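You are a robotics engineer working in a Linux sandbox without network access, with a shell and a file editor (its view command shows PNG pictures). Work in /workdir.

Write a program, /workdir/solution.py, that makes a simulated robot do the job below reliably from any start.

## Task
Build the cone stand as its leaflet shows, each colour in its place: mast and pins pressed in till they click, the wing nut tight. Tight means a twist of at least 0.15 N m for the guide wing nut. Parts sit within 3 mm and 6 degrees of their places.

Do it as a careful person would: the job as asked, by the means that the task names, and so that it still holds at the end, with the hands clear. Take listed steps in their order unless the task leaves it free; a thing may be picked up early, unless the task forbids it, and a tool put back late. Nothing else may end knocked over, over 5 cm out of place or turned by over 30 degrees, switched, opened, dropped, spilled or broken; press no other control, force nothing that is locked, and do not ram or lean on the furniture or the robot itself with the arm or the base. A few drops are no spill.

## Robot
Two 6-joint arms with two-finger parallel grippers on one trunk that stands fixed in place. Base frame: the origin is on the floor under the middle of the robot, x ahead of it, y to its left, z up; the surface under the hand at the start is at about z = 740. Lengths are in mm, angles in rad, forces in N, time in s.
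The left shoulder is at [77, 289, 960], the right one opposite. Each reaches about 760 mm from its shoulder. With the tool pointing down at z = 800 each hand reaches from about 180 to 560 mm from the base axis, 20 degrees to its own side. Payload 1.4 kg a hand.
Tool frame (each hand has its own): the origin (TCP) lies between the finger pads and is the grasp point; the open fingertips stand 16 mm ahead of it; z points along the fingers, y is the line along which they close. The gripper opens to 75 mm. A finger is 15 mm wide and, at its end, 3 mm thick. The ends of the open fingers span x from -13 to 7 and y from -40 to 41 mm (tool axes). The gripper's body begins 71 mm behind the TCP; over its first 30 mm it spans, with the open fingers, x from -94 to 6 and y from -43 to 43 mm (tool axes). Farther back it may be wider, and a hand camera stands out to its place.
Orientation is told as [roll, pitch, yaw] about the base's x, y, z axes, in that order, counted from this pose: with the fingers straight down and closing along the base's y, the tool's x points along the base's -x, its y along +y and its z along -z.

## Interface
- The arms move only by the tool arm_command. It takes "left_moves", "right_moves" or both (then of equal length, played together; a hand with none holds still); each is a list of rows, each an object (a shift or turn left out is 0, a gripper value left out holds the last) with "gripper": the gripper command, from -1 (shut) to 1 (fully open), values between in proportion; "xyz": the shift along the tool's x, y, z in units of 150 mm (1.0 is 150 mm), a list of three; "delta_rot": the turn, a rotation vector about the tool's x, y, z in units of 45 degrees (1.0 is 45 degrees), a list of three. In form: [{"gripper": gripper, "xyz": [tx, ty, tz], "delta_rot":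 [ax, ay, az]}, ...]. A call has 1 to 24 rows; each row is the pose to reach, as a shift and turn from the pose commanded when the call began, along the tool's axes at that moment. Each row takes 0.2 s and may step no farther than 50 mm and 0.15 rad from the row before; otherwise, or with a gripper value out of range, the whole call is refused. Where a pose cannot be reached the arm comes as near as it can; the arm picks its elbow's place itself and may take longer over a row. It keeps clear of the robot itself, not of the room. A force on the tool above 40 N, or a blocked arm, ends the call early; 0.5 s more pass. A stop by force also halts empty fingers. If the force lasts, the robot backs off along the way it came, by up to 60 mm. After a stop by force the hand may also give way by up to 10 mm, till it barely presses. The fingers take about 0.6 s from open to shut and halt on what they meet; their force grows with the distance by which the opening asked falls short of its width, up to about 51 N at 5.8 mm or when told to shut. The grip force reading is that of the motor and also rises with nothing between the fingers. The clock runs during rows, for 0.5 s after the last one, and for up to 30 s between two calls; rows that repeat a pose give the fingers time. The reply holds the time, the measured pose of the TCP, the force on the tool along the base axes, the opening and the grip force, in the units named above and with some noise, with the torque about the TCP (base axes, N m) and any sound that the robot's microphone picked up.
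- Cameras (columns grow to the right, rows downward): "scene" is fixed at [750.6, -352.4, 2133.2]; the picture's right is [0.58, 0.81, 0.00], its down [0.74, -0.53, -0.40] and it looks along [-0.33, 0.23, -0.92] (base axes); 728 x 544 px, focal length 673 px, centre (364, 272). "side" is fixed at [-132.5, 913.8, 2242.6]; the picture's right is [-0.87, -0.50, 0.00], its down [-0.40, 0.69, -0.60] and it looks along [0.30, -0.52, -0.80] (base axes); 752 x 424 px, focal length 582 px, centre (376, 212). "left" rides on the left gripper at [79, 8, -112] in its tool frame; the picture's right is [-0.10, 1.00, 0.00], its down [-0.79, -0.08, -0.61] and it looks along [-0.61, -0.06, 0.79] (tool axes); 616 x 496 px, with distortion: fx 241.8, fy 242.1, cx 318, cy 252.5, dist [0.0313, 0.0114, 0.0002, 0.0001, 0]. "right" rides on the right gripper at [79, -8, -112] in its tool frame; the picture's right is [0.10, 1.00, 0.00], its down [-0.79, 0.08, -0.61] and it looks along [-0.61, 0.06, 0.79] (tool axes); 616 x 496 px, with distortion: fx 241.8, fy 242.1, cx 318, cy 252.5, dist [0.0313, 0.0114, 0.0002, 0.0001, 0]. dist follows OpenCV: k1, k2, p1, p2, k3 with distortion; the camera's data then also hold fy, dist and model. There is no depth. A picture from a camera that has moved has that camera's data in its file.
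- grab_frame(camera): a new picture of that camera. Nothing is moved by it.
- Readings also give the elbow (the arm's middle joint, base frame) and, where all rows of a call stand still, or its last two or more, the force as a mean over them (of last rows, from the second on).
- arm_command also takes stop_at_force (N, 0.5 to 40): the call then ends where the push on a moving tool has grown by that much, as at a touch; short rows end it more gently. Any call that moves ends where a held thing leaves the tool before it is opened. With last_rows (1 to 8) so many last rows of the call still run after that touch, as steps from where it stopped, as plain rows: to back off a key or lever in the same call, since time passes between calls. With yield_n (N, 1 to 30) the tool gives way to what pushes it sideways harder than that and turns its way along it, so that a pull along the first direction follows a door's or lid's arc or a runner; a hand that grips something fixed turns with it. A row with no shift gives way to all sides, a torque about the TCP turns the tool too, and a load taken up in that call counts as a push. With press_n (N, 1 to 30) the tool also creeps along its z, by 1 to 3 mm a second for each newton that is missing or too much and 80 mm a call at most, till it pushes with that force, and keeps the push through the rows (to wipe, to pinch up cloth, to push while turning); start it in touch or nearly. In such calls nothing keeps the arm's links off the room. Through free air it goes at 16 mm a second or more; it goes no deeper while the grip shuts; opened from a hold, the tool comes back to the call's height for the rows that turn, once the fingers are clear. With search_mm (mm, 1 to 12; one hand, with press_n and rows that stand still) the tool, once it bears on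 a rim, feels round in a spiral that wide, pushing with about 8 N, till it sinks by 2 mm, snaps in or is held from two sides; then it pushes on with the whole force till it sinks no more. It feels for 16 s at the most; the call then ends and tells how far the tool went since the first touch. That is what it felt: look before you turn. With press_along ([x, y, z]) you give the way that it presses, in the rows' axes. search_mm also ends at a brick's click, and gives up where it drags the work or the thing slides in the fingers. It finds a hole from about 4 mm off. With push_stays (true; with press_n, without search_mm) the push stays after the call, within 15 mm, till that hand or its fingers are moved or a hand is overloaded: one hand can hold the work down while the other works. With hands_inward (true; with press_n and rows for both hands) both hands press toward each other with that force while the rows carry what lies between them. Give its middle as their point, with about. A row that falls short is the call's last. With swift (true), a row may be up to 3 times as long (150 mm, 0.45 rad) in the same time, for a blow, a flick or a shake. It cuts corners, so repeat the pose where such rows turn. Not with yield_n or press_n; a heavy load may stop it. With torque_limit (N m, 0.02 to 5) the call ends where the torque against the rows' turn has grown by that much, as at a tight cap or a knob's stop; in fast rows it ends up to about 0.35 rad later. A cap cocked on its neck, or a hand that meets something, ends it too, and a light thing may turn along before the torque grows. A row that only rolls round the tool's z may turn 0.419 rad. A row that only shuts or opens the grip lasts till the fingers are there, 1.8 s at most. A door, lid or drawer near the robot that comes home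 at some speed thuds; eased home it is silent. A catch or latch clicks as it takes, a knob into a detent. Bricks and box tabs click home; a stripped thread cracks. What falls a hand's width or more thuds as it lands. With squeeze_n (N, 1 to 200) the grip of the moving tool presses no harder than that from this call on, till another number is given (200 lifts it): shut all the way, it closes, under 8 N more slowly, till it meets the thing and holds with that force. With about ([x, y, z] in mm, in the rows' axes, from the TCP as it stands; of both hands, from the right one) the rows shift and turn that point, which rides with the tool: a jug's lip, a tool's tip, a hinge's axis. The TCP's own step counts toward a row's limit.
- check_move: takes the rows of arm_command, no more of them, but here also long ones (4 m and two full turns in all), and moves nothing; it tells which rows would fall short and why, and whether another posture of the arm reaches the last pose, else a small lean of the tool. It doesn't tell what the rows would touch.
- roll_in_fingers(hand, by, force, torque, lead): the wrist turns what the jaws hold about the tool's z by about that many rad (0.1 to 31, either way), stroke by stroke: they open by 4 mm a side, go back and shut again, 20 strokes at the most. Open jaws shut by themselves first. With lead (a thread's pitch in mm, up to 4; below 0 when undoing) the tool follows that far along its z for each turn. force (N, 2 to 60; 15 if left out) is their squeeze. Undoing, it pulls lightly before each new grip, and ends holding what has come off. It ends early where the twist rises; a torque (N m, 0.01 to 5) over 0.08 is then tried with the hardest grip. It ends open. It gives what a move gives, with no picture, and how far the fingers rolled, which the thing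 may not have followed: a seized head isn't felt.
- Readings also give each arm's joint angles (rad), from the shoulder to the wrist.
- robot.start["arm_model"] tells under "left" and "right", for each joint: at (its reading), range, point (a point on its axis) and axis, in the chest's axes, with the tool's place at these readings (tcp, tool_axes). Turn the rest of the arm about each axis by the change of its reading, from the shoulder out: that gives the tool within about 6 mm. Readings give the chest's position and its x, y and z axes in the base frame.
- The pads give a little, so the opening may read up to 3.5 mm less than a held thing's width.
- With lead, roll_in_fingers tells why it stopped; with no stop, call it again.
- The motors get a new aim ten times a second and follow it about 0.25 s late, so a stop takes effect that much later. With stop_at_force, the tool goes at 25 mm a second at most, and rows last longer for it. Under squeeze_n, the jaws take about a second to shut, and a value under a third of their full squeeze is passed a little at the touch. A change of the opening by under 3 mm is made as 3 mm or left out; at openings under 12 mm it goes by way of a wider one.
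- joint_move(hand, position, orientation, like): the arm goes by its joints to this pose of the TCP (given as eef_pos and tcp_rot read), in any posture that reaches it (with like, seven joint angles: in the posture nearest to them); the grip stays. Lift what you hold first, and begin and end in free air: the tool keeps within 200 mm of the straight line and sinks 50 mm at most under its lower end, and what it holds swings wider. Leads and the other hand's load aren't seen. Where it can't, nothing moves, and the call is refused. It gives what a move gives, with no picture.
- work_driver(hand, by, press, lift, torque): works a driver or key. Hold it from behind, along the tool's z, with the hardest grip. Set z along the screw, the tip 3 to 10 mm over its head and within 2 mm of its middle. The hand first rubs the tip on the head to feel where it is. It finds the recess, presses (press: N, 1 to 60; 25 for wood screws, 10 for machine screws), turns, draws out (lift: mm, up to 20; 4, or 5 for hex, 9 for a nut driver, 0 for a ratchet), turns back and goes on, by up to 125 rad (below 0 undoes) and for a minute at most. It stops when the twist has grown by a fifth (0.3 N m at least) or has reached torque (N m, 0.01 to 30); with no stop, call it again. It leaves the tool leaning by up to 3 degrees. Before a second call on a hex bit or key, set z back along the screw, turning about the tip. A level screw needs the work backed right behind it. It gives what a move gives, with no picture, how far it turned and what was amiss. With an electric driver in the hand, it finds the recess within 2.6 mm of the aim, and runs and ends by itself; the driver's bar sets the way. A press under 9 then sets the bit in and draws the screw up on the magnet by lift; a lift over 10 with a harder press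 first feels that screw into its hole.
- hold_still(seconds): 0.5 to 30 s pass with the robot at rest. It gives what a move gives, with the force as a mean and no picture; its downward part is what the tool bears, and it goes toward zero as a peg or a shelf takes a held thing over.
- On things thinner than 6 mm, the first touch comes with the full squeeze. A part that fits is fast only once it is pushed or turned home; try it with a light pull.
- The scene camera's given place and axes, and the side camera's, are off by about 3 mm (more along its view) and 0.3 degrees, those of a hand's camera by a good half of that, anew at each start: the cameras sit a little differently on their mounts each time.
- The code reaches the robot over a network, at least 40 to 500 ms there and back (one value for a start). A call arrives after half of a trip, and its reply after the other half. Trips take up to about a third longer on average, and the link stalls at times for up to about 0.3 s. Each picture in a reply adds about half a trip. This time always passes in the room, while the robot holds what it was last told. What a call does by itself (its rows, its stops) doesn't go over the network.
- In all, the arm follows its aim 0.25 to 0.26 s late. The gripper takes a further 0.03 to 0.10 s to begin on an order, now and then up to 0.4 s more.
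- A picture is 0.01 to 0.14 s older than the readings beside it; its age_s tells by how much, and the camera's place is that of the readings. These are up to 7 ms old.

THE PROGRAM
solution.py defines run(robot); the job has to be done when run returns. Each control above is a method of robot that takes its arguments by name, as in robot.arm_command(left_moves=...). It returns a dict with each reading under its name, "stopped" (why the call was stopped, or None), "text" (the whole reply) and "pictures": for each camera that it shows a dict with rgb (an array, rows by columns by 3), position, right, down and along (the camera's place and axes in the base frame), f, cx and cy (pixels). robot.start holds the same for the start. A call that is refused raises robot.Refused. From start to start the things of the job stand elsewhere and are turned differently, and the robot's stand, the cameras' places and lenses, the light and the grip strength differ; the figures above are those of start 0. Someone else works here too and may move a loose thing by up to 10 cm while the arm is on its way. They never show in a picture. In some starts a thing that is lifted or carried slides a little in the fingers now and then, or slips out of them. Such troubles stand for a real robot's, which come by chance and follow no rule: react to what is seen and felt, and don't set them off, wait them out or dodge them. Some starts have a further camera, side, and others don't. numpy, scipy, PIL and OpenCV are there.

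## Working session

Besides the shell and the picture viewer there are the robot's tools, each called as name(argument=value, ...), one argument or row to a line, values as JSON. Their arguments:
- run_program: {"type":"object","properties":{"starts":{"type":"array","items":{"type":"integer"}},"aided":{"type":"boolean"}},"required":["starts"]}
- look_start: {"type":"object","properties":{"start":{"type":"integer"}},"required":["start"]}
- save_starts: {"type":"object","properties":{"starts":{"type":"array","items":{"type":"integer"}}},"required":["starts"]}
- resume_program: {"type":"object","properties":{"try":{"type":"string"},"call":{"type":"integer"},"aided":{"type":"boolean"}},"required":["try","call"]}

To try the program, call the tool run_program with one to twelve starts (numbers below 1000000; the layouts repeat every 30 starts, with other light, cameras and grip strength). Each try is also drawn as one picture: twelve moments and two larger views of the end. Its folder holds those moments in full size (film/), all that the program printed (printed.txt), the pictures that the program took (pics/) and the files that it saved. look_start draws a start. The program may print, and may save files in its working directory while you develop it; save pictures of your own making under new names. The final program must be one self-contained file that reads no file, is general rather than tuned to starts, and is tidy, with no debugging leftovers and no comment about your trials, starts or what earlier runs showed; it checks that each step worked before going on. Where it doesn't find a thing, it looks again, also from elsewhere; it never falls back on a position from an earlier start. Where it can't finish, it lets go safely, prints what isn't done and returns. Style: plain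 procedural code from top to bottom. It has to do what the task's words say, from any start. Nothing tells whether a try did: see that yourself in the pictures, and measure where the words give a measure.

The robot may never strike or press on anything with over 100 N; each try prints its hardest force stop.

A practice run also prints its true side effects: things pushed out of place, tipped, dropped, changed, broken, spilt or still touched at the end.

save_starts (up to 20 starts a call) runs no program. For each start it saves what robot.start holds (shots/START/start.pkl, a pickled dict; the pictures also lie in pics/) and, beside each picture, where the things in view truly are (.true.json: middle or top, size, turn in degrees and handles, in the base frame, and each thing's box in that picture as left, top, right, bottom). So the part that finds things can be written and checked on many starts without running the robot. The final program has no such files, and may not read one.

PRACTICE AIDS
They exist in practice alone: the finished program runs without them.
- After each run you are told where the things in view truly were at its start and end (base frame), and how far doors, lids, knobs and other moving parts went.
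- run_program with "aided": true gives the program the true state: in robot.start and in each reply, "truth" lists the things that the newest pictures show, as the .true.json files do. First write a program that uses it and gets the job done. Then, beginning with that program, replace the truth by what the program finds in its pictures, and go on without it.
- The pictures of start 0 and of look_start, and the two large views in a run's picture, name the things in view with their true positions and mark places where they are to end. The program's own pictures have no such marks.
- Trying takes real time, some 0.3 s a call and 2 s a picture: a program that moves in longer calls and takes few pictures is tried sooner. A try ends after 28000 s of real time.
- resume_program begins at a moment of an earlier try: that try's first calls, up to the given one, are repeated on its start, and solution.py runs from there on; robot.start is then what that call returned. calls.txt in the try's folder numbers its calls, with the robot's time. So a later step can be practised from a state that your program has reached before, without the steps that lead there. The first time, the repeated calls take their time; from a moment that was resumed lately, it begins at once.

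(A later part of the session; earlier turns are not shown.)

```bash
cd /workdir; sed -n 1,380p src/c_vision.py
```

```text
# ---------------------------------------------------------------- the filter: arms, cameras and things

ARM_GUESS = np.array([[0, 0, 0, 0, 0, 0], [0, 0.1, 0.05, 0.4, 0.7, 0], [0.15, 0.06, 0.04, 0.03, 0.08, 0.04], [0] * 6]) * DEG
ARM_DOUBT = np.array([[0.8, 1, 1, 2, 2, 2], [0.001, 0.1, 0.15, 0.3, 0.5, 0.3], [0.06] * 6, [0.05, 0.05, 0.06, 0.08, 0.08, 0.08]]) * DEG
PLAY = ARM_GUESS[2]


def doubt(along, about):
    """Six standard deviations from mm and degrees."""
    return np.r_[np.broadcast_to(along, 3), np.broadcast_to(about, 3) * DEG]


def reserve(sigmas):
    count = len(world.cov)
    world.cov = np.pad(world.cov, (0, len(sigmas)))
    world.cov[count:, count:] = np.diag(np.square(sigmas))
    return slice(count, count + len(sigmas))


def add_frame(local, sigmas, parent=None, **fields):
    frame = Record(local=local, parent=parent, slot=reserve(sigmas), **fields)
    world.frames.append(frame)
    return frame


def add_thing(kind, local=None, sigmas=np.zeros(6), parent=None):
    """Something with a shape. It has no pose till it is found."""
    thing = add_frame(local, sigmas, parent, kind=kind, model=MODELS[kind], built=False)
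    world.things.append(thing)
    return thing


def known(*kinds):
    return [thing for thing in world.things if thing.local is not None and (thing.kind in kinds or not kinds)]


def put(thing, local, sigmas, parent=None):
    """Forgets what was known of the thing's pose and starts anew."""
    thing.local, thing.parent = local, parent
    world.cov[thing.slot], world.cov[:, thing.slot] = 0, 0
    loosen(thing, sigmas)


def loosen(thing, sigmas, about=np.eye(4)):
    """Adds doubt to the thing's pose, in the axes of a frame that sits at about in it."""
    spread = carry_over(inverse(about)) * sigmas
    world.cov[thing.slot, thing.slot] += spread @ spread.T


def error_terms(arm, q):
    """What each row of an arm's errors is multiplied by: offset, sag, play, the rest."""
    return np.stack([1 + 0 * q, weight_torques(arm.hand, q), -arm.slack + 0 * q, 1 + 0 * q], -2)


def true_joints(arm, q):
    return q + np.sum(error_terms(arm, q) * arm.errors, -2)


def readings_for(arm, joints):
    """What the joints read when they truly stand at these angles."""
    q = 2 * joints - true_joints(arm, joints)
    return q + joints - true_joints(arm, q)


def true_links(arm, joints):
    return links(arm.hand, joints, arm.shoulder.local)


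def joints_at(arm, T):
    """The true joint angles that put the tool at T."""
    return solve_joints(arm.hand, inverse(arm.shoulder.local) @ T @ inverse(arm.tool.local))


def pose(frame):
    if frame is None:
        return np.eye(4)
    if frame in world.arms.values():
        return true_links(frame, true_joints(frame, frame.q))[6]
    return pose(frame.parent) @ frame.local


def sway(frame):
    """How the frame moves, in its own axes, with each unknown of the filter."""
    if frame is None:
        return np.zeros((6, len(world.cov)))
    if frame in world.arms.values():
        local = inverse(frame.shoulder.local) @ pose(frame)
        out = carry_over(local) @ sway(frame.shoulder)
        J = np.kron(np.eye(2), local[:3, :3].T) @ jacobian(frame.hand, true_joints(frame, frame.q))
        out[:, frame.slot] = np.hstack([J * term for term in error_terms(frame, frame.q)])
        return out
    out = carry_over(frame.local) @ sway(frame.parent)
    out[:, frame.slot] += np.eye(6)
    return out


def correct(change):
    for arm in world.arms.values():
        arm.errors = arm.errors + change[arm.slot].reshape(4, 6)
    for frame in world.frames:
        if frame.local is not None:
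            frame.local = frame.local @ step_pose(change[frame.slot])


def tie(thing, rows):
    """Makes the error of the thing's pose the one that these rows give."""
    world.cov[thing.slot] = rows @ world.cov
    world.cov[:, thing.slot] = world.cov @ rows.T


def attach(thing, parent, alike=np.eye(4)):
    """From now on the thing moves with that parent. Its own axes may be turned by a turn that leaves it alike."""
    local = inverse(pose(parent)) @ pose(thing) @ alike
    tie(thing, carry_over(alike) @ sway(thing) - carry_over(local) @ sway(parent))
    thing.local, thing.parent = local, parent


def assume(thing, other, local, sigmas, about=np.eye(4)):
    """Takes in that the thing sits at local in the other frame, as far as these doubts go in the axes at about."""
    now = inverse(pose(other)) @ pose(thing)
    rows = carry_over(about) @ (sway(thing) - carry_over(now) @ sway(other))
    gain = world.cov @ rows.T @ np.linalg.inv(rows @ world.cov @ rows.T + np.diag(np.square(sigmas)))
    correct(gain @ pose_step(inverse(now @ about) @ local @ about))
    world.cov -= gain @ rows @ world.cov
    world.cov = (world.cov + world.cov.T) / 2


def put_seen(thing, T, sigmas, camera):
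    """Like put, for a thing that this camera saw lying on the table: it shares the camera's error."""
    ray = T[:3, 3] - pose(camera)[:3, 3]
    level = np.diag([1.0, 1, 1, 0, 0, 1])
    level[:3, Z] -= ray / ray[Z]
    to_base = np.kron(np.eye(2), T[:3, :3])
    thing.local, thing.parent = T, None
    tie(thing, to_base.T @ level @ to_base @ carry_over(inverse(pose(camera)) @ T) @ sway(camera))
    loosen(thing, sigmas)


def note_joints(arm, q):
    """Takes in a reading of the joints. What is known of the arm's lesser errors fades as it moves."""
    moved_by = q - arm.q
    arm.slack = np.clip(arm.slack + moved_by / PLAY, -1, 1)
    kept = np.exp(-np.linalg.norm(moved_by) / 0.6 - np.minimum(abs(moved_by) / (0.5 * DEG), 1) * 0.1)
    rest = slice(arm.slot.stop - 6, arm.slot.stop)
    arm.errors[3] *= kept
    world.cov[rest] *= kept[:, None]
    world.cov[:, rest] *= kept
    world.cov[rest, rest] += np.diag((1 - kept ** 2) * ARM_DOUBT[3] ** 2)
    arm.q, arm.lead = q, arm.lead - moved_by


def note(reply):
    """Takes in the readings of a reply."""
    for hand, arm in world.arms.items():
        T = shift(*np.subtract(reply[hand + '_eef_pos'], SHOULDER[hand]))
        T[:3, :3] = Rotation.from_euler('xyz', reply[hand + '_tcp_rot']).as_matrix() @ turn(Y, np.pi)[:3, :3]
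        q = solve_joints(hand, T)
        note_joints(arm, np.delete(reply[hand + '_joint angles'], 2) if np.isnan(q).any() else q)
        arm.opening = float(reply[hand + '_width'])
        arm.force = np.array(reply[hand + '_ft_force'], float)
        arm.moment = np.array(reply[hand + '_moment'], float)
        for side, tip in zip((1, -1), arm.fingers):
            tip.local = shift(y=side * arm.opening / 2) @ np.diag([1.0, side, 1, 1])
    return reply


def given_pose(data):
    u, _, v = np.linalg.svd(np.array([data['right'], data['down'], data['along']]).T)
    T = shift(*data['position'])
    T[:3, :3] = u @ v
    return T


def set_up(robot):
    world.__dict__.update(robot=robot, cov=np.zeros((0, 0)), frames=[], things=[], arms={}, cameras={},
                          random=np.random.default_rng(0))
    for hand in SIDE:
        arm = Record(hand=hand, q=np.delete(robot.start[hand + '_joint angles'], 2), slack=np.zeros(6),
                     lead=np.zeros(6), errors=ARM_GUESS.copy(), slot=reserve(ARM_DOUBT.ravel()), load=None)
        arm.shoulder = add_frame(shift(*SHOULDER[hand]), doubt(6.0, 0.7))
        arm.tool = add_frame(np.eye(4), doubt(2.5, 0.8), arm)
        arm.fingers = [Record(model=MODELS['finger'], kind='finger') for _ in range(2)]
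        world.arms[hand] = arm
    note(robot.start)
    for name, data in robot.start['pictures'].items():
        if name in SIDE:
            arm = world.arms[name]
            mount = inverse(true_links(arm, arm.q)[6]) @ given_pose(data)
            world.cameras[name] = add_frame(mount, doubt(1.2, 0.15), arm.tool, gain=None, mount=mount)
        else:
            world.cameras[name] = add_frame(given_pose(data), doubt(3.0, 0.25), gain=None)
    add_thing('trunk', np.eye(4))


# ---------------------------------------------------------------- pictures

TABLE_RGB = np.array([92.0, 108.0, 133.0])
COLOURS = {  # mean and spread of log(red / green), log(blue / green) and log brightness
    'table': ((-0.15, 0.2, 4.68), (0.03, 0.04, 0.35)),
    'base': ((-0.065, -0.02, 4.8), (0.03, 0.04, 0.45)),
    'wood': ((0.16, -0.28, 4.7), (0.045, 0.08, 0.4)),
    'cream': ((-0.01, -0.08, 5.2), (0.03, 0.045, 0.35)),
    'paper': ((-0.02, 0.02, 5.1), (0.03, 0.04, 0.4)),
    'red': ((1.0, 0.09, 4.33), (0.25, 0.12, 0.5)),
    'green': ((-0.6, -0.32, 4.5), (0.17, 0.1, 0.5)),
    'gold': ((0.25, -0.72, 4.45), (0.08, 0.2, 0.5)),
    'blue': ((-0.27, 0.53, 4.15), (0.1, 0.11, 0.5)),
    'white': ((-0.04, 0.03, 4.9), (0.03, 0.035, 0.45)),
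    'black': ((-0.04, 0.08, 3.8), (0.06, 0.09, 0.3)),
    'brass': ((0.22, -0.7, 4.3), (0.08, 0.18, 0.7)),
}


def project(picture, points):
    """Pixels of points given in the camera's frame."""
    lens = picture.lens
    flat = points[..., :2] / np.maximum(points[..., 2:], 1)
    square = np.minimum(np.sum(flat * flat, -1, keepdims=True), 4)
    return flat * (1 + lens.k[0] * square + lens.k[1] * square ** 2) * lens.f + lens.centre


def read_at(image, pixels):
    columns = np.clip(pixels[..., 0] + 0.5, 0, image.shape[1] - 1).astype(int)
    return image[np.clip(pixels[..., 1] + 0.5, 0, image.shape[0] - 1).astype(int), columns]


def in_sight(picture, points, pixels):
    """Inside the picture and not behind the robot."""
    return (points[..., Z] > 25) & (points[..., Z] < read_at(picture.depth, pixels))


def hidden_by(thing, eyes, points, shrink):
    """Which lines of sight pass through the thing."""
    T = inverse(pose(thing))
    eyes, rays = apply(T, eyes + 0 * points), (points - eyes) @ T[:3, :3].T
    shape = thing.model
    nearest = np.clip(np.sum(rays * (shape.middle - eyes), 1) / np.sum(rays * rays, 1), 0, 1)
    close = np.linalg.norm(eyes + rays * nearest[:, None] - shape.middle, axis=1) < shape.radius
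    toward = rays[close] @ shape.planes[:, :3].T
    meets = (shape.planes[:, 3] - shrink - eyes[close] @ shape.planes[:, :3].T) / np.where(abs(toward) < 1e-9, 1e-9, toward)
    enters = np.maximum.reduceat(np.where(toward < 0, meets, 0), shape.firsts, 1)
    leaves = np.minimum.reduceat(np.where(toward > -1e-9, meets, 1), shape.firsts, 1)
    close[close] = (np.maximum(enters, 0) < np.minimum(leaves, 1)).any(1)
    return close


def robot_balls(arm):
    frames = true_links(arm, true_joints(arm, arm.q))
    balls = hand_balls(arm.hand, arm.opening)
    centres, radii = arm_balls(frames)
    return np.vstack([apply(pose(arm.tool), balls[:, :3]), centres]), np.r_[balls[:, 3], radii]


def robot_depth(picture):
    """For each pixel, the depth from which on the robot hides things. The border counts as hidden."""
    depth = np.full(picture.rgb.shape[:2], np.inf, np.float32)
    centres, radii = (np.concatenate(part) for part in zip(*map(robot_balls, world.arms.values())))
    centres = apply(inverse(picture.pose), centres)
    for i in np.argsort(-centres[:, Z]):
        x, y, z = centres[i]
        if z > radii[i] + 12 and np.hypot(x, y) < 1.7 * z + radii[i]:
            size = (radii[i] + 1.0) * picture.lens.f[0] * np.linalg.norm(centres[i]) / z ** 2 + 1
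            cv2.circle(depth, [int(v) for v in project(picture, centres[i]).round()], int(size + 0.5), z - radii[i], -1)
    depth[:4], depth[-4:], depth[:, :4], depth[:, -4:] = 0, 0, 0, 0
    return depth


def tints(rgb):
    logs = np.log(rgb + 8)
    return np.stack([logs[..., 0] - logs[..., 1], logs[..., 2] - logs[..., 1], logs.mean(-1)], -1)


def balance(picture):
    """Gains that give the table top, the commonest colour on the table's plane, its usual look."""
    camera = picture.camera
    tables = known('table')
    x, y = np.meshgrid(np.linspace(-1, 1, 36), np.linspace(-1, 1, 36))
    grid = np.c_[x.ravel(), y.ravel(), 0 * x.ravel()]
    spots = apply(pose(tables[0]), grid * (400, 410, 0) + (415, -425, 0)) if tables else grid * (320, 380, 0) + (540, -30, TABLE)
    seen = apply(inverse(picture.pose), spots)
    pixels = project(picture, seen)
    free = in_sight(picture, seen, pixels)
    for thing in known():
        free[free] = ~hidden_by(thing, picture.pose[:3, 3], spots[free] + (0, 0, 1), -6 * (thing.kind != 'table'))
    if free.sum() < 30:
        return camera.gain if camera.gain is not None else np.ones(3)
    colours = read_at(cv2.blur(picture.rgb, (3, 3)), pixels[free])
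    scaled = tints(colours) / (0.035, 0.045, 0.35)
    alike = np.linalg.norm(scaled[:, None] - scaled, axis=2) < 1
    camera.gain = TABLE_RGB / np.maximum(np.median(colours[alike[alike.sum(1).argmax()]], 0), 5)
    return camera.gain


def develop(name, data):
    lens = Record(f=np.array([data['f'], data.get('fy', data['f'])]), centre=np.array([data['cx'], data['cy']]),
                  k=data.get('dist', (0, 0)))
    camera = world.cameras[name]
    if name in SIDE:
        q = solve_joints(name, inverse(shift(*SHOULDER[name])) @ given_pose(data) @ inverse(camera.mount))
        if abs(q - world.arms[name].q).max() > 0.8 * DEG:
            note_joints(world.arms[name], q)
    picture = Record(name=name, camera=camera, lens=lens, pose=pose(camera), rgb=data['rgb'].astype(np.float32), maps={})
    picture.depth = robot_depth(picture)
    picture.rgb *= balance(picture).astype(np.float32)
    picture.tints = tints(cv2.GaussianBlur(picture.rgb, (0, 0), 0.6))
    return picture


def photograph(*names):
    return [develop(name, world.robot.grab_frame(camera=name)['pictures'][name]) for name in names]


def oddness(picture, small):
    """Bare metal has no colour of its own: it is what stands out from the floor round it. Small leaves out all that is long."""
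    half = int(np.clip(30 * picture.lens.f[0] / (picture.pose[Z, 3] - TABLE), 5, 45))
    floor = tints(cv2.medianBlur(np.clip(picture.rgb, 0, 255).astype(np.uint8), 2 * half + 1).astype(np.float32))
    contrast = np.sum(np.square((picture.tints - floor) / np.float32((0.07, 0.09, 0.25))), -1)
    coloured = np.max([likeness(picture, 'red'), likeness(picture, 'green'), 0.6 * likeness(picture, 'wood'),
                       0.4 * likeness(picture, 'table')], 0)
    odd = contrast ** 2 / (1 + contrast ** 2) * (1 - coloured)
    if not small:
        return odd
    wide, long = cv2.dilate(odd, np.ones((3, 3))), 0
    for x, y, _ in round_about(32)[:16] * 1.2 * half:
        stroke = cv2.line(np.zeros((4 * half + 1, 4 * half + 1), np.uint8), (round(2 * half - x), round(2 * half - y)),
                          (round(2 * half + x), round(2 * half + y)), 1)
        long = np.maximum(long, cv2.morphologyEx(wide, cv2.MORPH_OPEN, stroke))
    return np.maximum(odd - long, 0)


def likeness(picture, colour, blur=0):
    """For each pixel, from 0 to 1, how well it has that colour."""
    if (colour, blur) not in picture.maps:
        if blur:
            alike = cv2.GaussianBlur(likeness(picture, colour), (0, 0), blur)
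        elif colour.startswith('not '):
            alike = 1 - likeness(picture, colour[4:])
        elif colour in ('steel', 'chrome'):
            alike = oddness(picture, colour == 'chrome')
        else:
            mean, spread = np.array(COLOURS[colour], np.float32)
            alike = 1 / (1 + (np.sum(np.square((picture.tints - mean) / spread), -1) / 6) ** 3)
        picture.maps[colour, blur] = alike
    return picture.maps[colour, blur]


def grain(picture, blur=0):
    """Edges as vectors of twice their angle, of length 1 on a clear edge."""
    if blur not in picture.maps:
        if blur:
            picture.maps[blur] = cv2.GaussianBlur(grain(picture), (0, 0), blur) * np.float32(np.hypot(1, 0.9 * blur))
        else:
            gx, gy = (cv2.Scharr(picture.rgb, -1, dx, 1 - dx) / 32 for dx in (1, 0))
            peak = cv2.dilate(np.sum(gx * gx + gy * gy, -1), np.ones((3, 3))) + 60
            picture.maps[blur] = np.dstack([np.sum(gx * gx - gy * gy, -1), np.sum(2 * gx * gy, -1)]) / peak[..., None]
    return picture.maps[blur]


def outline(shape, eye, stride=1):
    """Edge samples (point, step) for one or many places of the eye, and which of them face it."""
    edges = shape.edges[::stride]
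    sight = unit(eye[..., None, :] - edges[:, :3])
    samples = [np.broadcast_to(edges[:, :6] * (1, 1, 1, stride, stride, stride), eye.shape[:-1] + (len(edges), 6))]
    facing = [np.maximum(np.sum(sight * edges[:, 6:9], -1), np.sum(sight * edges[:, 9:], -1)) > 0.12]
    for z0, r0, z1, r1 in shape.cones:
        count = int(np.clip((z1 - z0) / 1.5 / stride, 2, 40))
        u = (np.arange(count) + 0.5) / count
        cosine = (r0 + (r1 - r0) * (eye[..., Z] - z0) / (z1 - z0)) / np.maximum(np.hypot(eye[..., X], eye[..., Y]), 1e-6)
        for side in (1, -1):
            angle = np.arctan2(eye[..., Y], eye[..., X]) + side * np.arccos(np.clip(cosine, -1, 1))
            out = np.stack([np.cos(angle), np.sin(angle), 0 * angle], -1)[..., None, :]
            foot, rise = r0 * out + (0, 0, z0), (r1 - r0) * out + (0, 0, z1 - z0)
            samples.append(np.concatenate([foot + u[:, None] * rise, rise / count + 0 * u[:, None]], -1))
            facing.append(np.repeat((abs(cosine) < 0.98)[..., None], count, -1))
    return np.concatenate(samples, -2), np.concatenate(facing, -1)


def colour_match(picture, shape, poses, blur=0, most=60):
```

```bash
cd /workdir; sed -n 380,724p src/c_vision.py
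```

```text
def colour_match(picture, shape, poses, blur=0, most=60):
    """For each pose, from -1 to 1, whether the shape's faces have their colours."""
    views = inverse(picture.pose) @ poses
    eyes = inverse(views)[:, None, :3, 3]
    total, weight = 0, 1e-6
    for colour, spots in shape.paint.items():
        spots = spots[::1 + len(spots) // most]
        facing = np.clip(np.sum(unit(eyes - spots[:, :3]) * spots[:, 3:], -1), 0, 0.6)
        points = apply(views, spots[:, :3])
        pixels = project(picture, points)
        counts = facing * in_sight(picture, points, pixels) * ~read_at(picture.taken, pixels)
        total = total + np.sum(counts * (2 * read_at(likeness(picture, colour, blur), pixels) - 1), 1)
        weight = weight + facing.sum(1)
    return total / weight


def edge_match(picture, shape, poses, blur=0):
    """For each pose, up to 1, whether the shape's edges are there."""
    views = inverse(picture.pose) @ poses
    samples, facing = outline(shape, inverse(views)[:, :3, 3], 1 + len(shape.edges) // 160)
    points = apply(views, samples[..., :3])
    pixels = project(picture, points)
    along = project(picture, apply(views, samples[..., :3] + samples[..., 3:])) - pixels
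    length = np.linalg.norm(along, axis=-1) + 1e-6
    edge = read_at(grain(picture, blur), pixels)
    agrees = (edge[..., 0] * (along[..., 1] ** 2 - along[..., 0] ** 2) - 2 * edge[..., 1] * along[..., 0] * along[..., 1])
    weight = facing * np.sqrt(length)
    counts = weight * in_sight(picture, points, pixels) * ~read_at(picture.taken, pixels)
    return np.sum(counts * np.clip(agrees / length ** 2, -0.3, 1), 1) / (weight.sum(1) + 1e-6)


def mark_taken(picture, things):
    """Marks the pixels that these things account for. A deck stays free but for its edges."""
    taken = np.zeros(picture.depth.shape, np.uint8)
    for thing in things:
        view = inverse(picture.pose) @ pose(thing)
        if thing.model.deck:
            samples, facing = outline(thing.model, inverse(view)[:3, 3])
            ends = apply(view, samples[facing, None, :3] + samples[facing, None, 3:] * np.array([[-0.5], [0.5]]))
            cv2.polylines(taken, project(picture, ends[ends[:, 0, Z] > 20]).round().astype(np.int32), False, 1, 2)
        for _, corners in thing.model.solids[bool(thing.model.deck):]:
            points = apply(view, corners + 8 * (thing.kind in ROUGH) * np.sign(corners - corners.mean(0)))
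            if points[:, Z].min() > 20:
                hull = cv2.convexHull(project(picture, points).round().astype(np.int32))
                cv2.fillConvexPoly(taken, hull, 1)
                cv2.polylines(taken, [hull], True, 1, 2)
    picture.taken = taken > 0


def blur_for(picture, place, spread):
    """The blur that suits a search with this spread in mm."""
    pixels = spread * picture.lens.f[0] / np.linalg.norm(place - picture.pose[:3, 3])
    return (0, 1, 2, 4, 8)[np.searchsorted((1.2, 2.5, 5, 10), pixels)]


def match(pictures, shape, poses, spread=0.0):
    scores = 0
    for picture in pictures:
        blur = blur_for(picture, poses[0, :3, 3], spread)
        scores = scores + 0.5 * colour_match(picture, shape, poses, blur // 2) + edge_match(picture, shape, poses, blur)
    return scores / len(pictures)


def climb(score, spread, rounds=6, count=120):
    """The step, drawn ever more narrowly from this spread (a matrix), that scores best."""
    best = np.zeros(len(spread))
    for scale in np.geomspace(1, 0.06, rounds):
        steps = best + scale * world.random.normal(size=(count, spread.shape[1])) @ spread.T
        steps[0] = best
        scores = score(steps, scale)
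        order = np.argsort(-scores)
        best = steps[order[:1 if scale < 0.07 else 4]].mean(0)
    return best, scores[order[0]]


def root(cov):
    values, vectors = np.linalg.eigh(cov)
    return vectors * np.sqrt(np.maximum(values, 0))


def nudge(rows, step):
    """Corrects the filter's values, not its doubts, so that these rows make that step."""
    correct(world.cov @ rows.T @ np.linalg.lstsq(rows @ world.cov @ rows.T, step, rcond=1e-12)[0])


def aim_roughly(picture):
    """Finds the pose of a camera that may be off by many pixels."""
    rows = sway(picture.camera)
    spread = root(rows @ world.cov @ rows.T)
    angle = np.linalg.norm(spread[3:5]) + np.linalg.norm(spread[:2]) / 400
    if angle * picture.lens.f[0] < 5:
        return
    mark_taken(picture, ())
    marks = [(thing, inverse(picture.pose) @ pose(thing)) for thing in known()
             if thing.kind not in ('table', 'pin', 'washer', 'nut') and thing.model.paint]

    def score(steps, scale):
        cameras = picture.pose @ inverse(step_pose(steps))
        return sum(match([picture], thing.model, cameras @ view, 0.6 * scale * angle * np.linalg.norm(view[:3, 3]))
                   for thing, view in marks)

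    nudge(rows, climb(score, spread, rounds=7, count=200)[0])
    picture.pose = pose(picture.camera)


def home_in(thing, pictures, sigmas, about=np.eye(4)):
    """If the thing matches the pictures clearly better close by, moves it there and loosens its pose."""
    start = pose(thing) @ about
    for picture in pictures:
        mark_taken(picture, ())
    reach = np.linalg.norm(sigmas[:3]) + 0.5 * np.linalg.norm(sigmas[3:]) * thing.model.radius

    def score(steps, scale):
        return (match(pictures, thing.model, start @ step_pose(steps) @ inverse(about), 0.4 * reach * scale)
                - 0.004 * np.sum(np.square(steps / (sigmas + 1e-9)), 1))

    step, best = climb(score, np.diag(sigmas), rounds=8)
    gain = best - score(np.zeros((1, 6)), 0.06)[0]
    log('  home', thing.kind, '%.2f gain %.2f' % (best, gain), step / doubt(1, 1))
    if gain > 0.08:
        thing.local = thing.local @ about @ step_pose(step) @ inverse(about)
        loosen(thing, 0.6 * sigmas, about)


def edge_peaks(picture, pixels, normals, reach):
    """Offsets and strengths of the three clearest edges along each normal."""
    steps = np.arange(-2 * reach - 4, 2 * reach + 5) * 0.5
    profile = 0
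    for aside in (-1, 0, 1):
        at = (pixels[:, None] + steps[:, None] * normals[:, None] + aside * normals[:, None, ::-1] * (-1, 1)).astype(np.float32)
        profile = profile + cv2.remap(picture.rgb, at[..., 0], at[..., 1], cv2.INTER_CUBIC, borderMode=cv2.BORDER_REPLICATE) / 3
    taps = np.arange(-3, 4) * 0.5
    kernel = taps * np.exp(-taps ** 2 / 0.845)
    slope = np.linalg.norm(cv2.filter2D(profile, -1, (kernel / (kernel @ taps))[None].astype(np.float32)), axis=2)[:, 3:-3]
    before, here, after = slope[:, :-2], slope[:, 1:-1], slope[:, 2:]
    peaks = np.where((here > before) & (here >= after), here, 0)
    offsets = steps[4:-4] + 0.25 * (before - after) / np.minimum(before - 2 * here + after, -1e-6)
    order = np.argsort(-peaks, 1)[:, :3]
    return np.take_along_axis(offsets, order, 1), np.take_along_axis(peaks, order, 1)


def trace(sight):
    """Pixels, normals and weights of a sight's samples, and how they move with the thing's pose."""
    view = sight.view @ step_pose(sight.step)
    points = sight.samples[:, :3]
    seen = apply(view, points)
    pixels = project(sight.picture, seen)
    along = project(sight.picture, apply(view, points + sight.samples[:, 3:])) - pixels
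    normals = unit(along[:, ::-1] * (1, -1))
    moves = np.stack([np.sum((project(sight.picture, seen + 0.01 * axis) - pixels) * normals, 1) / 0.01
                      for axis in view[:3, :3].T], 1)
    sight.pixels, sight.normals, sight.weights = pixels, normals, np.minimum(np.linalg.norm(along, axis=1) / 2, 1)
    sight.moves = np.hstack([moves, np.cross(points, moves)])


def sights_of(picture, things):
    """The edges that the picture should show, thing by thing."""
    eye = picture.pose[:3, 3]
    marks = [(thing, pose(thing), sway(thing), np.eye(4)) for thing in things]
    arm = world.arms.get(picture.name)
    if arm and not arm.load and arm.opening > 20:
        marks += [(tip, pose(arm.tool), sway(arm.tool), tip.local) for tip in arm.fingers]
    sights = []
    for thing, T, rows, inner in marks:
        view = inverse(picture.pose) @ T
        samples, facing = outline(thing.model, inverse(view @ inner)[:3, 3])
        samples = np.hstack([apply(inner, samples[:, :3]), samples[:, 3:] @ inner[:3, :3].T])
        if thing.kind != 'finger':
            seen = apply(view, samples[:, :3])
            facing &= in_sight(picture, seen, project(picture, seen)) & (abs(apply(T, samples[:, :3])[:, Z] - TABLE + 14) > 15.3)
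        if facing.sum() >= 8:
            sights.append(Record(picture=picture, thing=thing, view=view, samples=samples[facing], step=np.zeros(6),
                                 rows=rows - carry_over(view) @ sway(picture.camera), points=apply(T, samples[facing, :3])))
    if not sights:
        return []
    points = np.vstack([sight.points for sight in sights])
    covered = np.any([hidden_by(thing, eye, points, 0.4) for thing in known()], 0)
    for sight, lost in zip(sights, np.split(covered, np.cumsum([len(sight.points) for sight in sights]))):
        sight.samples = sight.samples[~lost]
    return [sight for sight in sights if len(sight.samples) >= 8]


def sight_floor(sight):
    """The doubt that stays however many samples agree, since light and blur shift whole edges."""
    centre = sight.samples[:, :3].mean(0)
    ray = centre - inverse(sight.view)[:3, 3]
    distance = np.linalg.norm(ray)
    spread = sight.pixels - sight.pixels.mean(0)
    size, width = np.sqrt(np.mean(spread ** 2)) + 1, np.mean(abs(np.sum(spread * sight.normals, 1))) + 1
    axes = shift(*centre)
    axes[:3, :3] = np.linalg.svd(ray[None])[2][::-1].T
    axes[:3, X] *= np.linalg.det(axes[:3, :3])
    across = distance / sight.picture.lens.f[0]
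    floor = carry_over(inverse(axes)) * 0.2 * np.array([across, across, distance / width, 2 / size, 2 / size, 0.7 / size])
    return floor @ floor.T


def fit(pictures, things=None):
    """Fits the filter to pictures of one moment. Returns for each thing how well and how much it was seen."""
    things = known() if things is None else things
    sights = [sight for picture in pictures for sight in sights_of(picture, [t for t in things if t.kind not in ROUGH])]
    if not sights:
        return {}
    rows = np.vstack([sight.rows for sight in sights])
    prior = rows @ world.cov @ rows.T
    for i, sight in enumerate(sights):
        sight.block = slice(6 * i, 6 * i + 6)
        trace(sight)
        prior[sight.block, sight.block] += sight_floor(sight)
        sight.spread = np.sqrt(np.sum(sight.moves @ prior[sight.block, sight.block] * sight.moves, 1)).clip(0.5, 5)
        sight.trusted = True
    scales = [scale for scale in (1, 0.6, 0.35, 0.2) if scale * max(sight.spread.max() for sight in sights) > 0.8] + [0, 0]
    for last, scale in enumerate(scales, 1 - len(scales)):
        for sight in sights:
            trace(sight)
            sight.kernel = np.maximum(scale * sight.spread, 0.55)[:, None]
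            offsets, strengths = edge_peaks(sight.picture, sight.pixels, sight.normals, int(2 * sight.kernel.max() + 1.5))
            sight.offsets = offsets + (sight.moves @ sight.step)[:, None]
            sight.merits = np.clip((strengths - 3) / 10, 0, 1) * strengths / np.maximum(strengths[:, :1], 1e-6)
        for _ in range(3):
            certainty, pull = np.zeros(prior.shape), np.zeros(len(prior))
            for sight in sights:
                odds = sight.merits * np.exp(-0.5 * ((sight.offsets - (sight.moves @ sight.step)[:, None]) / sight.kernel) ** 2)
                odds /= odds.sum(1, keepdims=True) + 0.1
                sight.quality = odds.sum(1) @ sight.weights / (sight.weights.sum() + 1e-6)
                sight.trusted &= last < 0 or sight.quality > 0.33
                weights = sight.trusted * 0.3 * sight.weights / sight.kernel[:, 0] ** 2
                certainty[sight.block, sight.block] = sight.moves.T @ (sight.moves * (weights * odds.sum(1))[:, None])
                pull[sight.block] = sight.moves.T @ (weights * np.sum(odds * sight.offsets, 1))
            system = np.eye(len(prior)) + certainty @ prior
            lever = np.linalg.solve(system, pull)
            for sight in sights:
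                sight.step = prior[sight.block] @ lever
    gain = world.cov @ rows.T
    correct(gain @ lever)
    world.cov -= gain @ np.linalg.solve(system, certainty) @ gain.T
    world.cov = (world.cov + world.cov.T) / 2
    verdicts = {}
    for picture in pictures:
        picture.pose, picture.sights = pose(picture.camera), [sight for sight in sights if sight.picture is picture]
    for sight in sights:
        good, amount = verdicts.get(sight.thing, (0, 0))
        verdicts[sight.thing] = (good + sight.quality * sight.weights.sum(), amount + sight.weights.sum())
    return {thing: (good / (amount + 1e-6), amount) for thing, (good, amount) in verdicts.items()}


ROUGH = ('table', 'leaflet', 'neighbours', 'trunk')


# ---------------------------------------------------------------- searching

def floor_under(points, without=None):
    """The height of the table, or of the deck that lies on it, under these points."""
    height = np.full(points.shape[:-1], TABLE)
    for thing in known():
        if thing.model.deck and thing is not without:
            half_x, half_y, top = thing.model.deck
            local = apply(inverse(pose(thing)), points)
            height = np.where((abs(local[..., X]) < half_x) & (abs(local[..., Y]) < half_y), TABLE + top, height)
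    return height


def laid_down(thing, poses):
    """The poses, raised or lowered till the thing touches what is under it."""
    skin = apply(poses, thing.model.skin)
    floor = TABLE if thing.model.deck or thing.kind in ROUGH else floor_under(skin, thing)
    return shift(z=np.max(floor - skin[..., Z], -1) - 30 * (thing.kind == 'table')) @ poses


def on_table(points):
    local = apply(inverse(pose(known('table')[0])), points)
    return (abs(local[..., X] - 415) < 407) & (abs(local[..., Y] + 450) < 442)


def search(thing, pictures, centre, radius, rests=None, yaws=None, seeds=6):
    """Looks for the thing lying about. Returns guesses (score, pose, doubts), the best one first."""
    shape = thing.model
    centred = shift(*-shape.middle)
    pitch = float(np.clip(shape.radius / 9, 3, 12)) if thing.kind not in ('mast', 'guide', 'rack', 'pin') else 5.0
    x, y = np.meshgrid(*[np.arange(-r, r + 1, pitch) for r in np.broadcast_to(radius, 2)])
    places = np.c_[x.ravel(), y.ravel(), 0 * x.ravel()] + (*centre[:2], 0)
    fixture = shape.deck or thing.kind in ROUGH
    places = places if fixture else places[on_table(places)]
    places[:, Z] = TABLE if fixture else floor_under(places, thing)
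    for picture in pictures:
        mark_taken(picture, [other for other in known() if other is not thing and other.kind not in ('table', 'neighbours')
                             and not (other.kind == 'rack' and thing.kind in ('mast', 'guide'))])
    found = []
    for rest in (shape.rests if rests is None else rests) if len(places) else ():
        period = 2 * np.pi / (1 if abs(rest[Z, Z]) < 0.999 else shape.repeats or 1e9)
        turns = np.arange(0, period, np.clip(1.3 * pitch / shape.radius, 3 * DEG, 20 * DEG)) if yaws is None else yaws
        lying = shift(z=-apply(rest @ centred, shape.skin)[:, Z].min() - 30 * (thing.kind == 'table')) @ rest @ centred
        height = (lying @ np.r_[shape.middle, 1])[Z]
        fits = 0
        for picture in pictures:
            points = apply(inverse(picture.pose), places + (0, 0, height))
            pixels = project(picture, points)
            size = int(np.clip(0.3 * shape.radius * picture.lens.f[0] / np.abs(points[:, Z]).mean(), 2, 12))
            hints = cv2.dilate(likeness(picture, next(iter(shape.paint)), 1) * ~picture.taken, np.ones((size, size)))
            fits = fits + read_at(hints, pixels) * in_sight(picture, points, pixels)
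        likely = places if fixture else places[fits > 0.4 * fits.max()]
        likely = likely[world.random.permutation(len(likely))[:6000]]
        for yaw in turns if len(likely) else ():
            poses = shift(*likely.T) @ turn(Z, yaw) @ lying
            scores = sum(colour_match(picture, shape, poses, blur_for(picture, likely[0], pitch / 2), 24) for picture in pictures)
            poses = poses[np.argsort(-scores)[:30 + 1500 // len(turns)]]
            scores = match(pictures, shape, poses, pitch / 2)
            found += [(scores[i], poses[i], rest, height) for i in np.argsort(-scores)[:3 + 40 // len(turns)]]
    chosen = []
    for _, T, rest, height in sorted(found, key=lambda entry: -entry[0]):
        if len(chosen) < seeds and all(mismatch(shape, T, other) > 0.35 * min(shape.radius, 60) for other, _, _ in chosen):
            chosen.append((T, rest, height))
    return sorted((settle_guess(thing, pictures, *guess, pitch) for guess in chosen), key=lambda entry: -entry[0])


def mismatch(shape, A, B):
    """How far apart two poses of a shape are."""
    return np.linalg.norm(apply(A, shape.skin[::5]) - apply(B, shape.skin[::5]), axis=1).mean()


def settle_guess(thing, pictures, T, rest, height, pitch):
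    """Refines a guess. A thing may lean where it lies at the edge of a deck."""
    shape = thing.model
    middle = shift(*apply(T, shape.middle[None])[0])
    around = floor_under(apply(T, shape.skin[None] + 4 * round_about(4)[:, None]), thing)
    leans = (np.ptp(around) > 0 and thing.kind != 'mast' or thing.kind == 'nut') and not shape.deck and thing.kind not in ROUGH
    spread = doubt((0.7 * pitch, 0.7 * pitch, 0), (10 * leans, 10 * leans, np.clip(50 * pitch / shape.radius, 2, 12)))

    def poses(steps):
        return laid_down(thing, middle @ step_pose(steps) @ inverse(middle) @ T)

    def score(steps, scale):
        tried = poses(steps)
        centres = apply(tried, shape.middle[None])[:, 0]
        propped = np.maximum(centres[:, Z] - height - floor_under(centres, thing), 0) * leans
        unusual = 0.1 * (rest is not shape.rests[0] and thing.kind != 'nut')
        return match(pictures, shape, tried, 0.7 * pitch * scale) - unusual - 0.005 * propped - 0.08 * np.hypot(steps[:, 3], steps[:, 4])

    step, best = climb(score, np.diag(spread), rounds=12 if leans else 6)
    tilted = np.hypot(step[3], step[4]) > 5 * DEG or thing.kind == 'nut'
    step[3:5] *= tilted
    T = poses(step[None])[0]
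    lean = 6 if tilted else 3 if leans else 0.15
    sigmas = doubt((2, 2, 0.1 + lean / 4), (lean, lean, np.clip(150 / shape.radius, 1, 6)))
    return best, T, np.concatenate([np.sqrt(T[:3, :3].T ** 2 @ half ** 2) for half in (sigmas[:3], sigmas[3:])])
```

```bash
cd /workdir; cat src/d_motion.py src/e_survey.py
```

```text
# ---------------------------------------------------------------- room to move

def gaps_to(thing, centres, radii):
    """The gap between a thing and each ball."""
    shape = thing.model
    local = apply(inverse(pose(thing)), centres)
    gaps = np.linalg.norm(local - shape.middle, axis=-1) - shape.radius
    near = gaps - radii < 40
    gaps[near] = np.maximum.reduceat(local[near] @ shape.planes[:, :3].T - shape.planes[:, 3], shape.firsts, 1).min(1)
    return gaps - radii


def hand_gaps(arm, tools, opening, skip=(), other=True):
    """The room round the hand and arm at each of these reachable tool poses. Fingers need less of it than the rest."""
    balls = hand_balls(arm.hand, opening)
    balls[2 * len(FINGER_BALLS):, 3] += 4
    centres, radii = arm_balls(true_links(arm, joints_at(arm, tools)))
    centres, radii = np.concatenate([apply(tools, balls[:, :3]), centres], 1), np.r_[balls[:, 3], radii + 6]
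    return ball_gaps(arm, centres, radii, skip, other)


def ball_gaps(arm, centres, radii, skip=(), other=True):
    gaps = np.full(len(centres), 40.0)
    low, high = centres.min((0, 1)) - 100, centres.max((0, 1)) + 100
    for thing in known():
        middle = apply(pose(thing), thing.model.middle[None])[0]
        if thing not in skip and np.linalg.norm(np.clip(middle, low, high) - middle) < thing.model.radius:
            gaps = np.minimum(gaps, gaps_to(thing, centres, radii).min(1))
    if other:
        others, sizes = robot_balls(world.arms[OTHER[arm.hand]])
        for centre, size in zip(others, sizes):
            if (centre > low).all() and (centre < high).all():
                gaps = np.minimum(gaps, (np.linalg.norm(centres - centre, axis=2) - radii).min(1) - size - 8)
    return gaps


def path_gaps(arm, joints):
    """The room round the arm and what it holds at each of these true joint angles."""
    tools = true_links(arm, joints)[6] @ arm.tool.local
    load = arm.load
    gaps = hand_gaps(arm, tools, arm.opening, (load,))
    if load:
        gaps = np.minimum(gaps, ball_gaps(arm, apply(tools @ load.local, load.model.skin), 0.0, (load,)))
    return gaps


def reach_room(arm, tools):
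    return joint_room(readings_for(arm, joints_at(arm, tools)))


def between(arm, a, b, step, turn_step):
    """Joint angles from a to b, so many that the tool and wrist step no farther than given."""
    tools = links(arm.hand, np.linspace(a, b, 13))[6]
    steps = pose_step(inverse(tools[:-1]) @ tools[1:])
    count = 12 * max(np.linalg.norm(steps[:, :3], axis=1).max() / step, np.linalg.norm(steps[:, 3:], axis=1).max() / turn_step)
    return np.linspace(a, b, int(max(count, abs(b - a).max() / turn_step)) + 2)[1:]


def route(arm, goal, margin=18.0):
    """Corners, as true joint angles, of a free way to the goal. Close to its ends less room will do."""
    start = true_joints(arm, arm.q)
    ends = np.array([start, goal])
    end_tools, end_gaps = links(arm.hand, ends)[6], path_gaps(arm, ends)

    def free(a, b):
        joints = between(arm, a, b, 14, 0.07)
        apart = inverse(end_tools)[:, None] @ links(arm.hand, joints)[6]
        distances = np.linalg.norm(apart[..., :3, 3], axis=-1) + 40 * np.linalg.norm(apart[..., :3, :3] - np.eye(3), axis=(2, 3))
        return (path_gaps(arm, joints) > np.minimum(margin, (end_gaps[:, None] - 2 + 0.15 * distances).min(0))).all()

    def exits(end, tool):
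        count = 50
        rises = world.random.uniform((-150, -60, 0), (40, 60, 220), (count, 3)) * np.linspace(0.25, 1.2, count)[:, None]
        rises[:4] = (0, 0, 40), (0, 0, 90), (-30, 0, 150), -80 * tool[:3, Z]
        pitches = world.random.uniform(0, 0.6, count) * (np.arange(count) >= 4)
        joints = np.vstack([np.r_[end[0], PARKED[1:]], solve_joints(arm.hand, shift(*rises.T) @ tool @ turn(Y, -pitches))])
        joints = joints[joint_room(joints) > 0.03]
        return joints[path_gaps(arm, joints) > margin / 2][:20]

    if free(start, goal):
        return [goal]
    nodes = np.vstack([ends, exits(start, end_tools[0]), exits(goal, end_tools[1])])
    lengths = np.linalg.norm(nodes[:, None] - nodes, axis=2) + 0.3
    lengths[0, 1] = lengths[1, 0] = np.inf
    cleared, failures = np.zeros(lengths.shape, bool), np.zeros(len(nodes))
    for _ in range(120):
        distances, previous = dijkstra(lengths + ~cleared * (failures[:, None] + failures), indices=1, return_predecessors=True)
        if np.isinf(distances[0]):
            break
        way = [0]
        while way[-1] != 1:
            way.append(previous[way[-1]])
        for i, j in zip(way, way[1:]):
            if not (cleared[i, j] or free(nodes[i], nodes[j])):
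                lengths[i, j] = lengths[j, i] = np.inf
                failures[[i, j]] += 0.3
                break
            cleared[i, j] = cleared[j, i] = True
        else:
            return list(nodes[way[1:]])
    return None


# ---------------------------------------------------------------- moving

FRICTION = np.array([[0.26, 0.1, 0.1, 0.3, 0.36, 0.28], [0, 0.065, 0.045, 0.15, 0, 0]]) * DEG  # idle, and per N m of load
PARKED = np.array([-1.4, -0.5, 1.75, 1.0, np.pi / 2, 0.0])


def rows_for(arm, commands, opening=None):
    """The rows of a call for these joint angles. Steps that are too long for one row are halved."""
    chain = np.vstack([arm.q + arm.lead, commands])
    tools = links(arm.hand, chain)[6]
    steps = pose_step(inverse(tools[:-1]) @ tools[1:])
    long = (np.linalg.norm(steps[:, :3], axis=1) > 48) | (np.linalg.norm(steps[:, 3:], axis=1) > 0.145)
    commands = np.insert(commands, np.flatnonzero(long), (chain[:-1] + chain[1:])[long] / 2, 0)
    steps = pose_step(inverse(tools[0]) @ links(arm.hand, commands)[6])
    rows = [{'xyz': (step[:3] / 150).tolist(), 'delta_rot': (step[3:] / (np.pi / 4)).tolist()} for step in steps]
    if opening is not None:
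        rows[0]['gripper'] = float(np.clip(opening / 37.5 - 1, -1, 1))
    return rows


def command(arm, commands, opening=None, **options):
    """One call. The lead is how far the command lies beyond the readings."""
    try:
        reply = note(world.robot.arm_command(**{arm.hand + '_moves': rows_for(arm, commands, opening)}, **options))
    except world.robot.Refused as refusal:
        raise Trouble(f'a move of the {arm.hand} arm was refused ({refusal})')
    arm.lead = np.zeros(6) if reply['stopped'] or 'press_n' in options else commands[-1] - arm.q
    return reply


def play(arm, joints, opening=None, touching=False, **options):
    """Leads the arm through true joint angles, a row each, making up for friction and play. Ends at a stop.
    In free air, most of what the arm then falls short by is put down to its droop."""
    for part in np.array_split(joints, 1 + (len(joints) - 1) // 20):
        before, slack, commands = true_joints(arm, arm.q), arm.slack, []
        frictions = FRICTION[0] + FRICTION[1] * abs(weight_torques(arm.hand, part))
        lead = arm.lead
        for wanted, reading, friction in zip(part, readings_for(arm, part), frictions):
            lead = np.clip(lead + 3 * (wanted - before), -friction, friction)
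            slack = np.clip(slack + (wanted - before) / (0.1 * DEG), -1, 1)
            commands.append(reading + lead + arm.errors[2] * (slack - arm.slack))
            before = wanted
        reply = command(arm, np.array(commands), opening, **options)
        if reply['stopped']:
            break
        if not touching:
            arm.lead = 0.7 * lead + 0.3 * arm.lead
    return reply


def travel(arm, goal, opening=None):
    """Goes through free air to true joint angles."""
    for _ in range(3):
        corners = route(arm, goal)
        if corners is None:
            raise Trouble(f'no free way for the {arm.hand} arm')
        legs = [between(arm, a, b, 36, 0.11) for a, b in zip([true_joints(arm, arm.q)] + corners, corners)]
        if not play(arm, np.vstack([np.vstack([leg, leg[-1]]) for leg in legs]), opening)['stopped']:
            return
    raise Trouble(f'the {arm.hand} arm is held up')


def glide(arm, T, step=10.0, **options):
    """Moves the tool straight to T."""
    here = pose(arm.tool)
    way = pose_step(inverse(here) @ T)
    count = int(max(np.linalg.norm(way[:3]) / step, np.linalg.norm(way[3:]) / (0.006 * step))) + 1
    joints = joints_at(arm, blend(here, T, np.arange(1, count + 1) / count))
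    if joint_room(joints).min() < -0.04:
        raise Trouble(f'the {arm.hand} arm cannot reach')
    return play(arm, np.vstack([joints, joints[-1]]), **options)


def settle(arm, T, point, slack, tries=4):
    """Glides to T again and again till a point of the tool is within the slack, given along the base's axes."""
    for _ in range(tries):
        off = apply(pose(arm.tool), point[None])[0] - apply(T, point[None])[0]
        log('      off', off)
        if np.linalg.norm(off / slack) < 1:
            return True
        glide(arm, T, 5)
    return False


def fold(arm, swing=-0.35):
    """Folds the arm up, swung outward at least so far."""
    if arm.q[0] > swing + 0.1 or abs(arm.q - PARKED)[1:].max() > 0.2:
        travel(arm, np.r_[swing, PARKED[1:]])


def make_way(arm):
    fold(world.arms[OTHER[arm.hand]])


# ---------------------------------------------------------------- looking

def sight_lines_free(eyes, points, skip=()):
    """For each eye, the share of the points that no thing hides."""
    starts, ends = np.repeat(eyes, len(points), 0), np.tile(points, (len(eyes), 1))
    hidden = np.any([hidden_by(thing, starts, ends, 0.5) for thing in known() if thing not in skip], 0)
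    return 1 - hidden.reshape(len(eyes), -1).mean(1)


def view_poses(arm, point, distances, pitches):
    """Tool poses from which the hand's camera has the point in the clear part of its picture."""
    yaws, pitches, distances, rises = (a.ravel() for a in np.meshgrid(np.arange(0, 360, 15) * DEG, np.array(pitches) * DEG,
                                                                    distances, (0.25, 0.6)))
    seen = apply(world.cameras[arm.hand].local, unit(np.c_[0 * rises, -rises, 1 + 0 * rises]) * distances[:, None])
    tools = tool_pose(point, yaws, pitches) @ shift(*-seen.T)
    return tools[reach_room(arm, tools) > 0.08]


def look_at(arm, point, distance=200.0, unlike=()):
    """Takes a picture of the place from a free spot, if it can from another direction than the given ones."""
    tools = view_poses(arm, point, distance * np.array([1, 1.25, 1.6]), (-15, 0, 15, 30, 45, 60))
    if not len(tools):
        return None
    eyes = (tools @ world.cameras[arm.hand].local)[:, :3, 3]
    sights = unit(eyes - point)
    joints = joints_at(arm, tools)
    costs = (np.linalg.norm(eyes - point, axis=1) / distance + 1.5 * (1 - sights[:, Z])
             + 0.15 * abs(joints - arm.q).max(1) - 2 * sight_lines_free(eyes, point + 12 * round_about(4) + (0, 0, 25)))
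    for direction in unlike:
        costs += 8 * np.maximum(sights @ direction - 0.85, 0)
    order = np.argsort(costs)[:150]
    for i in order[path_gaps(arm, joints[order]) > 25][:4]:
        if route(arm, joints[i]):
            travel(arm, joints[i])
            picture, = photograph(arm.hand)
            aim_roughly(picture)
            picture.direction = sights[i]
            return picture
    return None


# ---------------------------------------------------------------- finding everything

FAN = np.arange(-12, 13, 3) * DEG
ENOUGH = {'table': -1, 'leaflet': -1, 'rack': 0.25, 'nut': 0.4, 'dish': 0.6, 'white': 0.55, 'base': 0.65}
LOOSE = ('holder',) * 3 + ('dish',) * 3 + CONE_COLOURS + ('collar', 'nut')


def middle_of(thing):
    return apply(pose(thing), thing.model.middle[None])[0]


def follow_mast(mast, picture):
    """The mast's sides do not tell where it ends, so its colour is followed along it. Its tenon shows which way it points."""
    view = inverse(picture.pose) @ pose(mast)
    face = 5 * round_about(4)[np.argmax(round_about(4) @ inverse(view)[:3, 3])]
    points = apply(view, face + np.outer(np.arange(-40, MAST_LENGTH + 40), (0, 0, 1)))
    pixels = project(picture, points)
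    cream = in_sight(picture, points, pixels) * (2 * read_at(likeness(picture, 'cream'), pixels) - 1)
    offsets = np.arange(-40, 41)
    offset = offsets[np.argmax(np.convolve(cream, np.ones(int(MAST_LENGTH)), 'valid') - 0.1 * abs(offsets))]
    log('follow', offset)
    if abs(offset) > 1:
        mast.local = mast.local @ shift(z=offset)
        loosen(mast, doubt((0, 0, 1.5), 0))


def find(thing, pictures, centre, radius, **options):
    """Searches for the thing and, if it is seen well enough, takes its pose into the filter."""
    guesses = search(thing, pictures, np.array(centre, float), radius, **options)
    if not guesses or guesses[0][0] < ENOUGH.get(thing.kind, 0.5):
        return False
    put_seen(thing, *guesses[0][1:], pictures[-1].camera)
    fit(pictures[-1:], [thing])
    if thing.kind == 'mast':
        follow_mast(thing, pictures[-1])
    return True


def find_missing(pictures):
    """Searches the pictures for everything whose place is not known."""
    middle = pose(world.base)[:3, 3]
    for thing in world.things:
        if thing.local is None and thing.kind in ('board', 'rack'):
            find(thing, pictures, middle + ((-60, -290, 0) if thing.kind == 'board' else (-160, 0, 0)), 100, yaws=FAN)
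            if thing.local is not None and thing.kind == 'board':
                stock_board(thing)
        elif thing.local is None and thing.kind in LOOSE + ('mast', 'guide'):
            find(thing, pictures, middle + (60, -20, 0), (330, 480), rests=None if thing.kind == 'nut' else thing.model.rests[:1])


def stock_board(board):
    """Pins, pads and washer have their places on the board."""
    for kind, x, spread, z in (('pin', 135, 68, 22), ('pad', -30, 72, 17), ('washer', -110, 0, 17)):
        for y in {-spread, 0, spread}:
            thing = add_thing(kind)
            put(thing, shift(x, y, z), doubt((1.2, 1.2, 0.5), 0.7), board)
            attach(thing, None)


def first_look(pictures):
    """Finds what a picture from above shows."""
    world.base = add_thing('base')
    if not find(world.base, pictures, (500, 0), (170, 230), yaws=FAN):
        raise Trouble('the base is not to be seen')
    middle = pose(world.base)[:3, 3]
    table = add_thing('table')
    find(table, pictures, middle + (165, -215, 0), 48, yaws=[0.0])
    add_thing('neighbours', np.eye(4), parent=table)
    find(add_thing('leaflet'), pictures, middle + (250, 0, 0), (70, 90), yaws=FAN)
    for kind in ('board', 'rack', 'mast', 'guide') + LOOSE:
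        add_thing(kind)
    find_missing(pictures)


def review(pictures):
    """Fits the pictures, and searches for things that are not where they should show. Returns what was seen."""
    verdicts = fit(pictures)
    for thing, (quality, amount) in list(verdicts.items()):
        if quality > 0.55 or amount < 15 or thing.kind == 'finger' or thing.parent is not None:
            continue
        mark_taken(pictures[-1], ())
        if quality > 0.4 or colour_match(pictures[-1], thing.model, pose(thing)[None])[0] > -0.2:
            loosen(thing, doubt((1, 1, 0), (0, 0, 50 / thing.model.radius)))
        elif find(thing, pictures, middle_of(thing), 110):
            verdicts.update(fit(pictures, [thing]))
    return {thing for thing, (quality, amount) in verdicts.items() if quality > 0.45 and amount > 8}


def survey():
    """Folds the arms away, finds the things from above and lets each hand's camera learn its arm's errors."""
    for arm in world.arms.values():
        start = true_joints(arm, arm.q)
        folded = np.r_[start[0], PARKED[1:]]
        play(arm, np.vstack([between(arm, start, folded, 36, 0.11), between(arm, folded, PARKED, 36, 0.11)]))
    first_look(photograph('scene'))
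    middle = pose(world.base)[:3, 3]
    for hand, arm in world.arms.items():
        make_way(arm)
        directions = []
        for offset, distance in (((-20, 130, 0), 360), ((60, 240, 0), 280), ((-120, 100, 0), 260)):
            picture = look_at(arm, middle + np.array(offset) * (1, SIDE[hand], 1), distance, directions)
            if picture:
                directions.append(picture.direction)
                review([picture])
                find_missing([picture])
```

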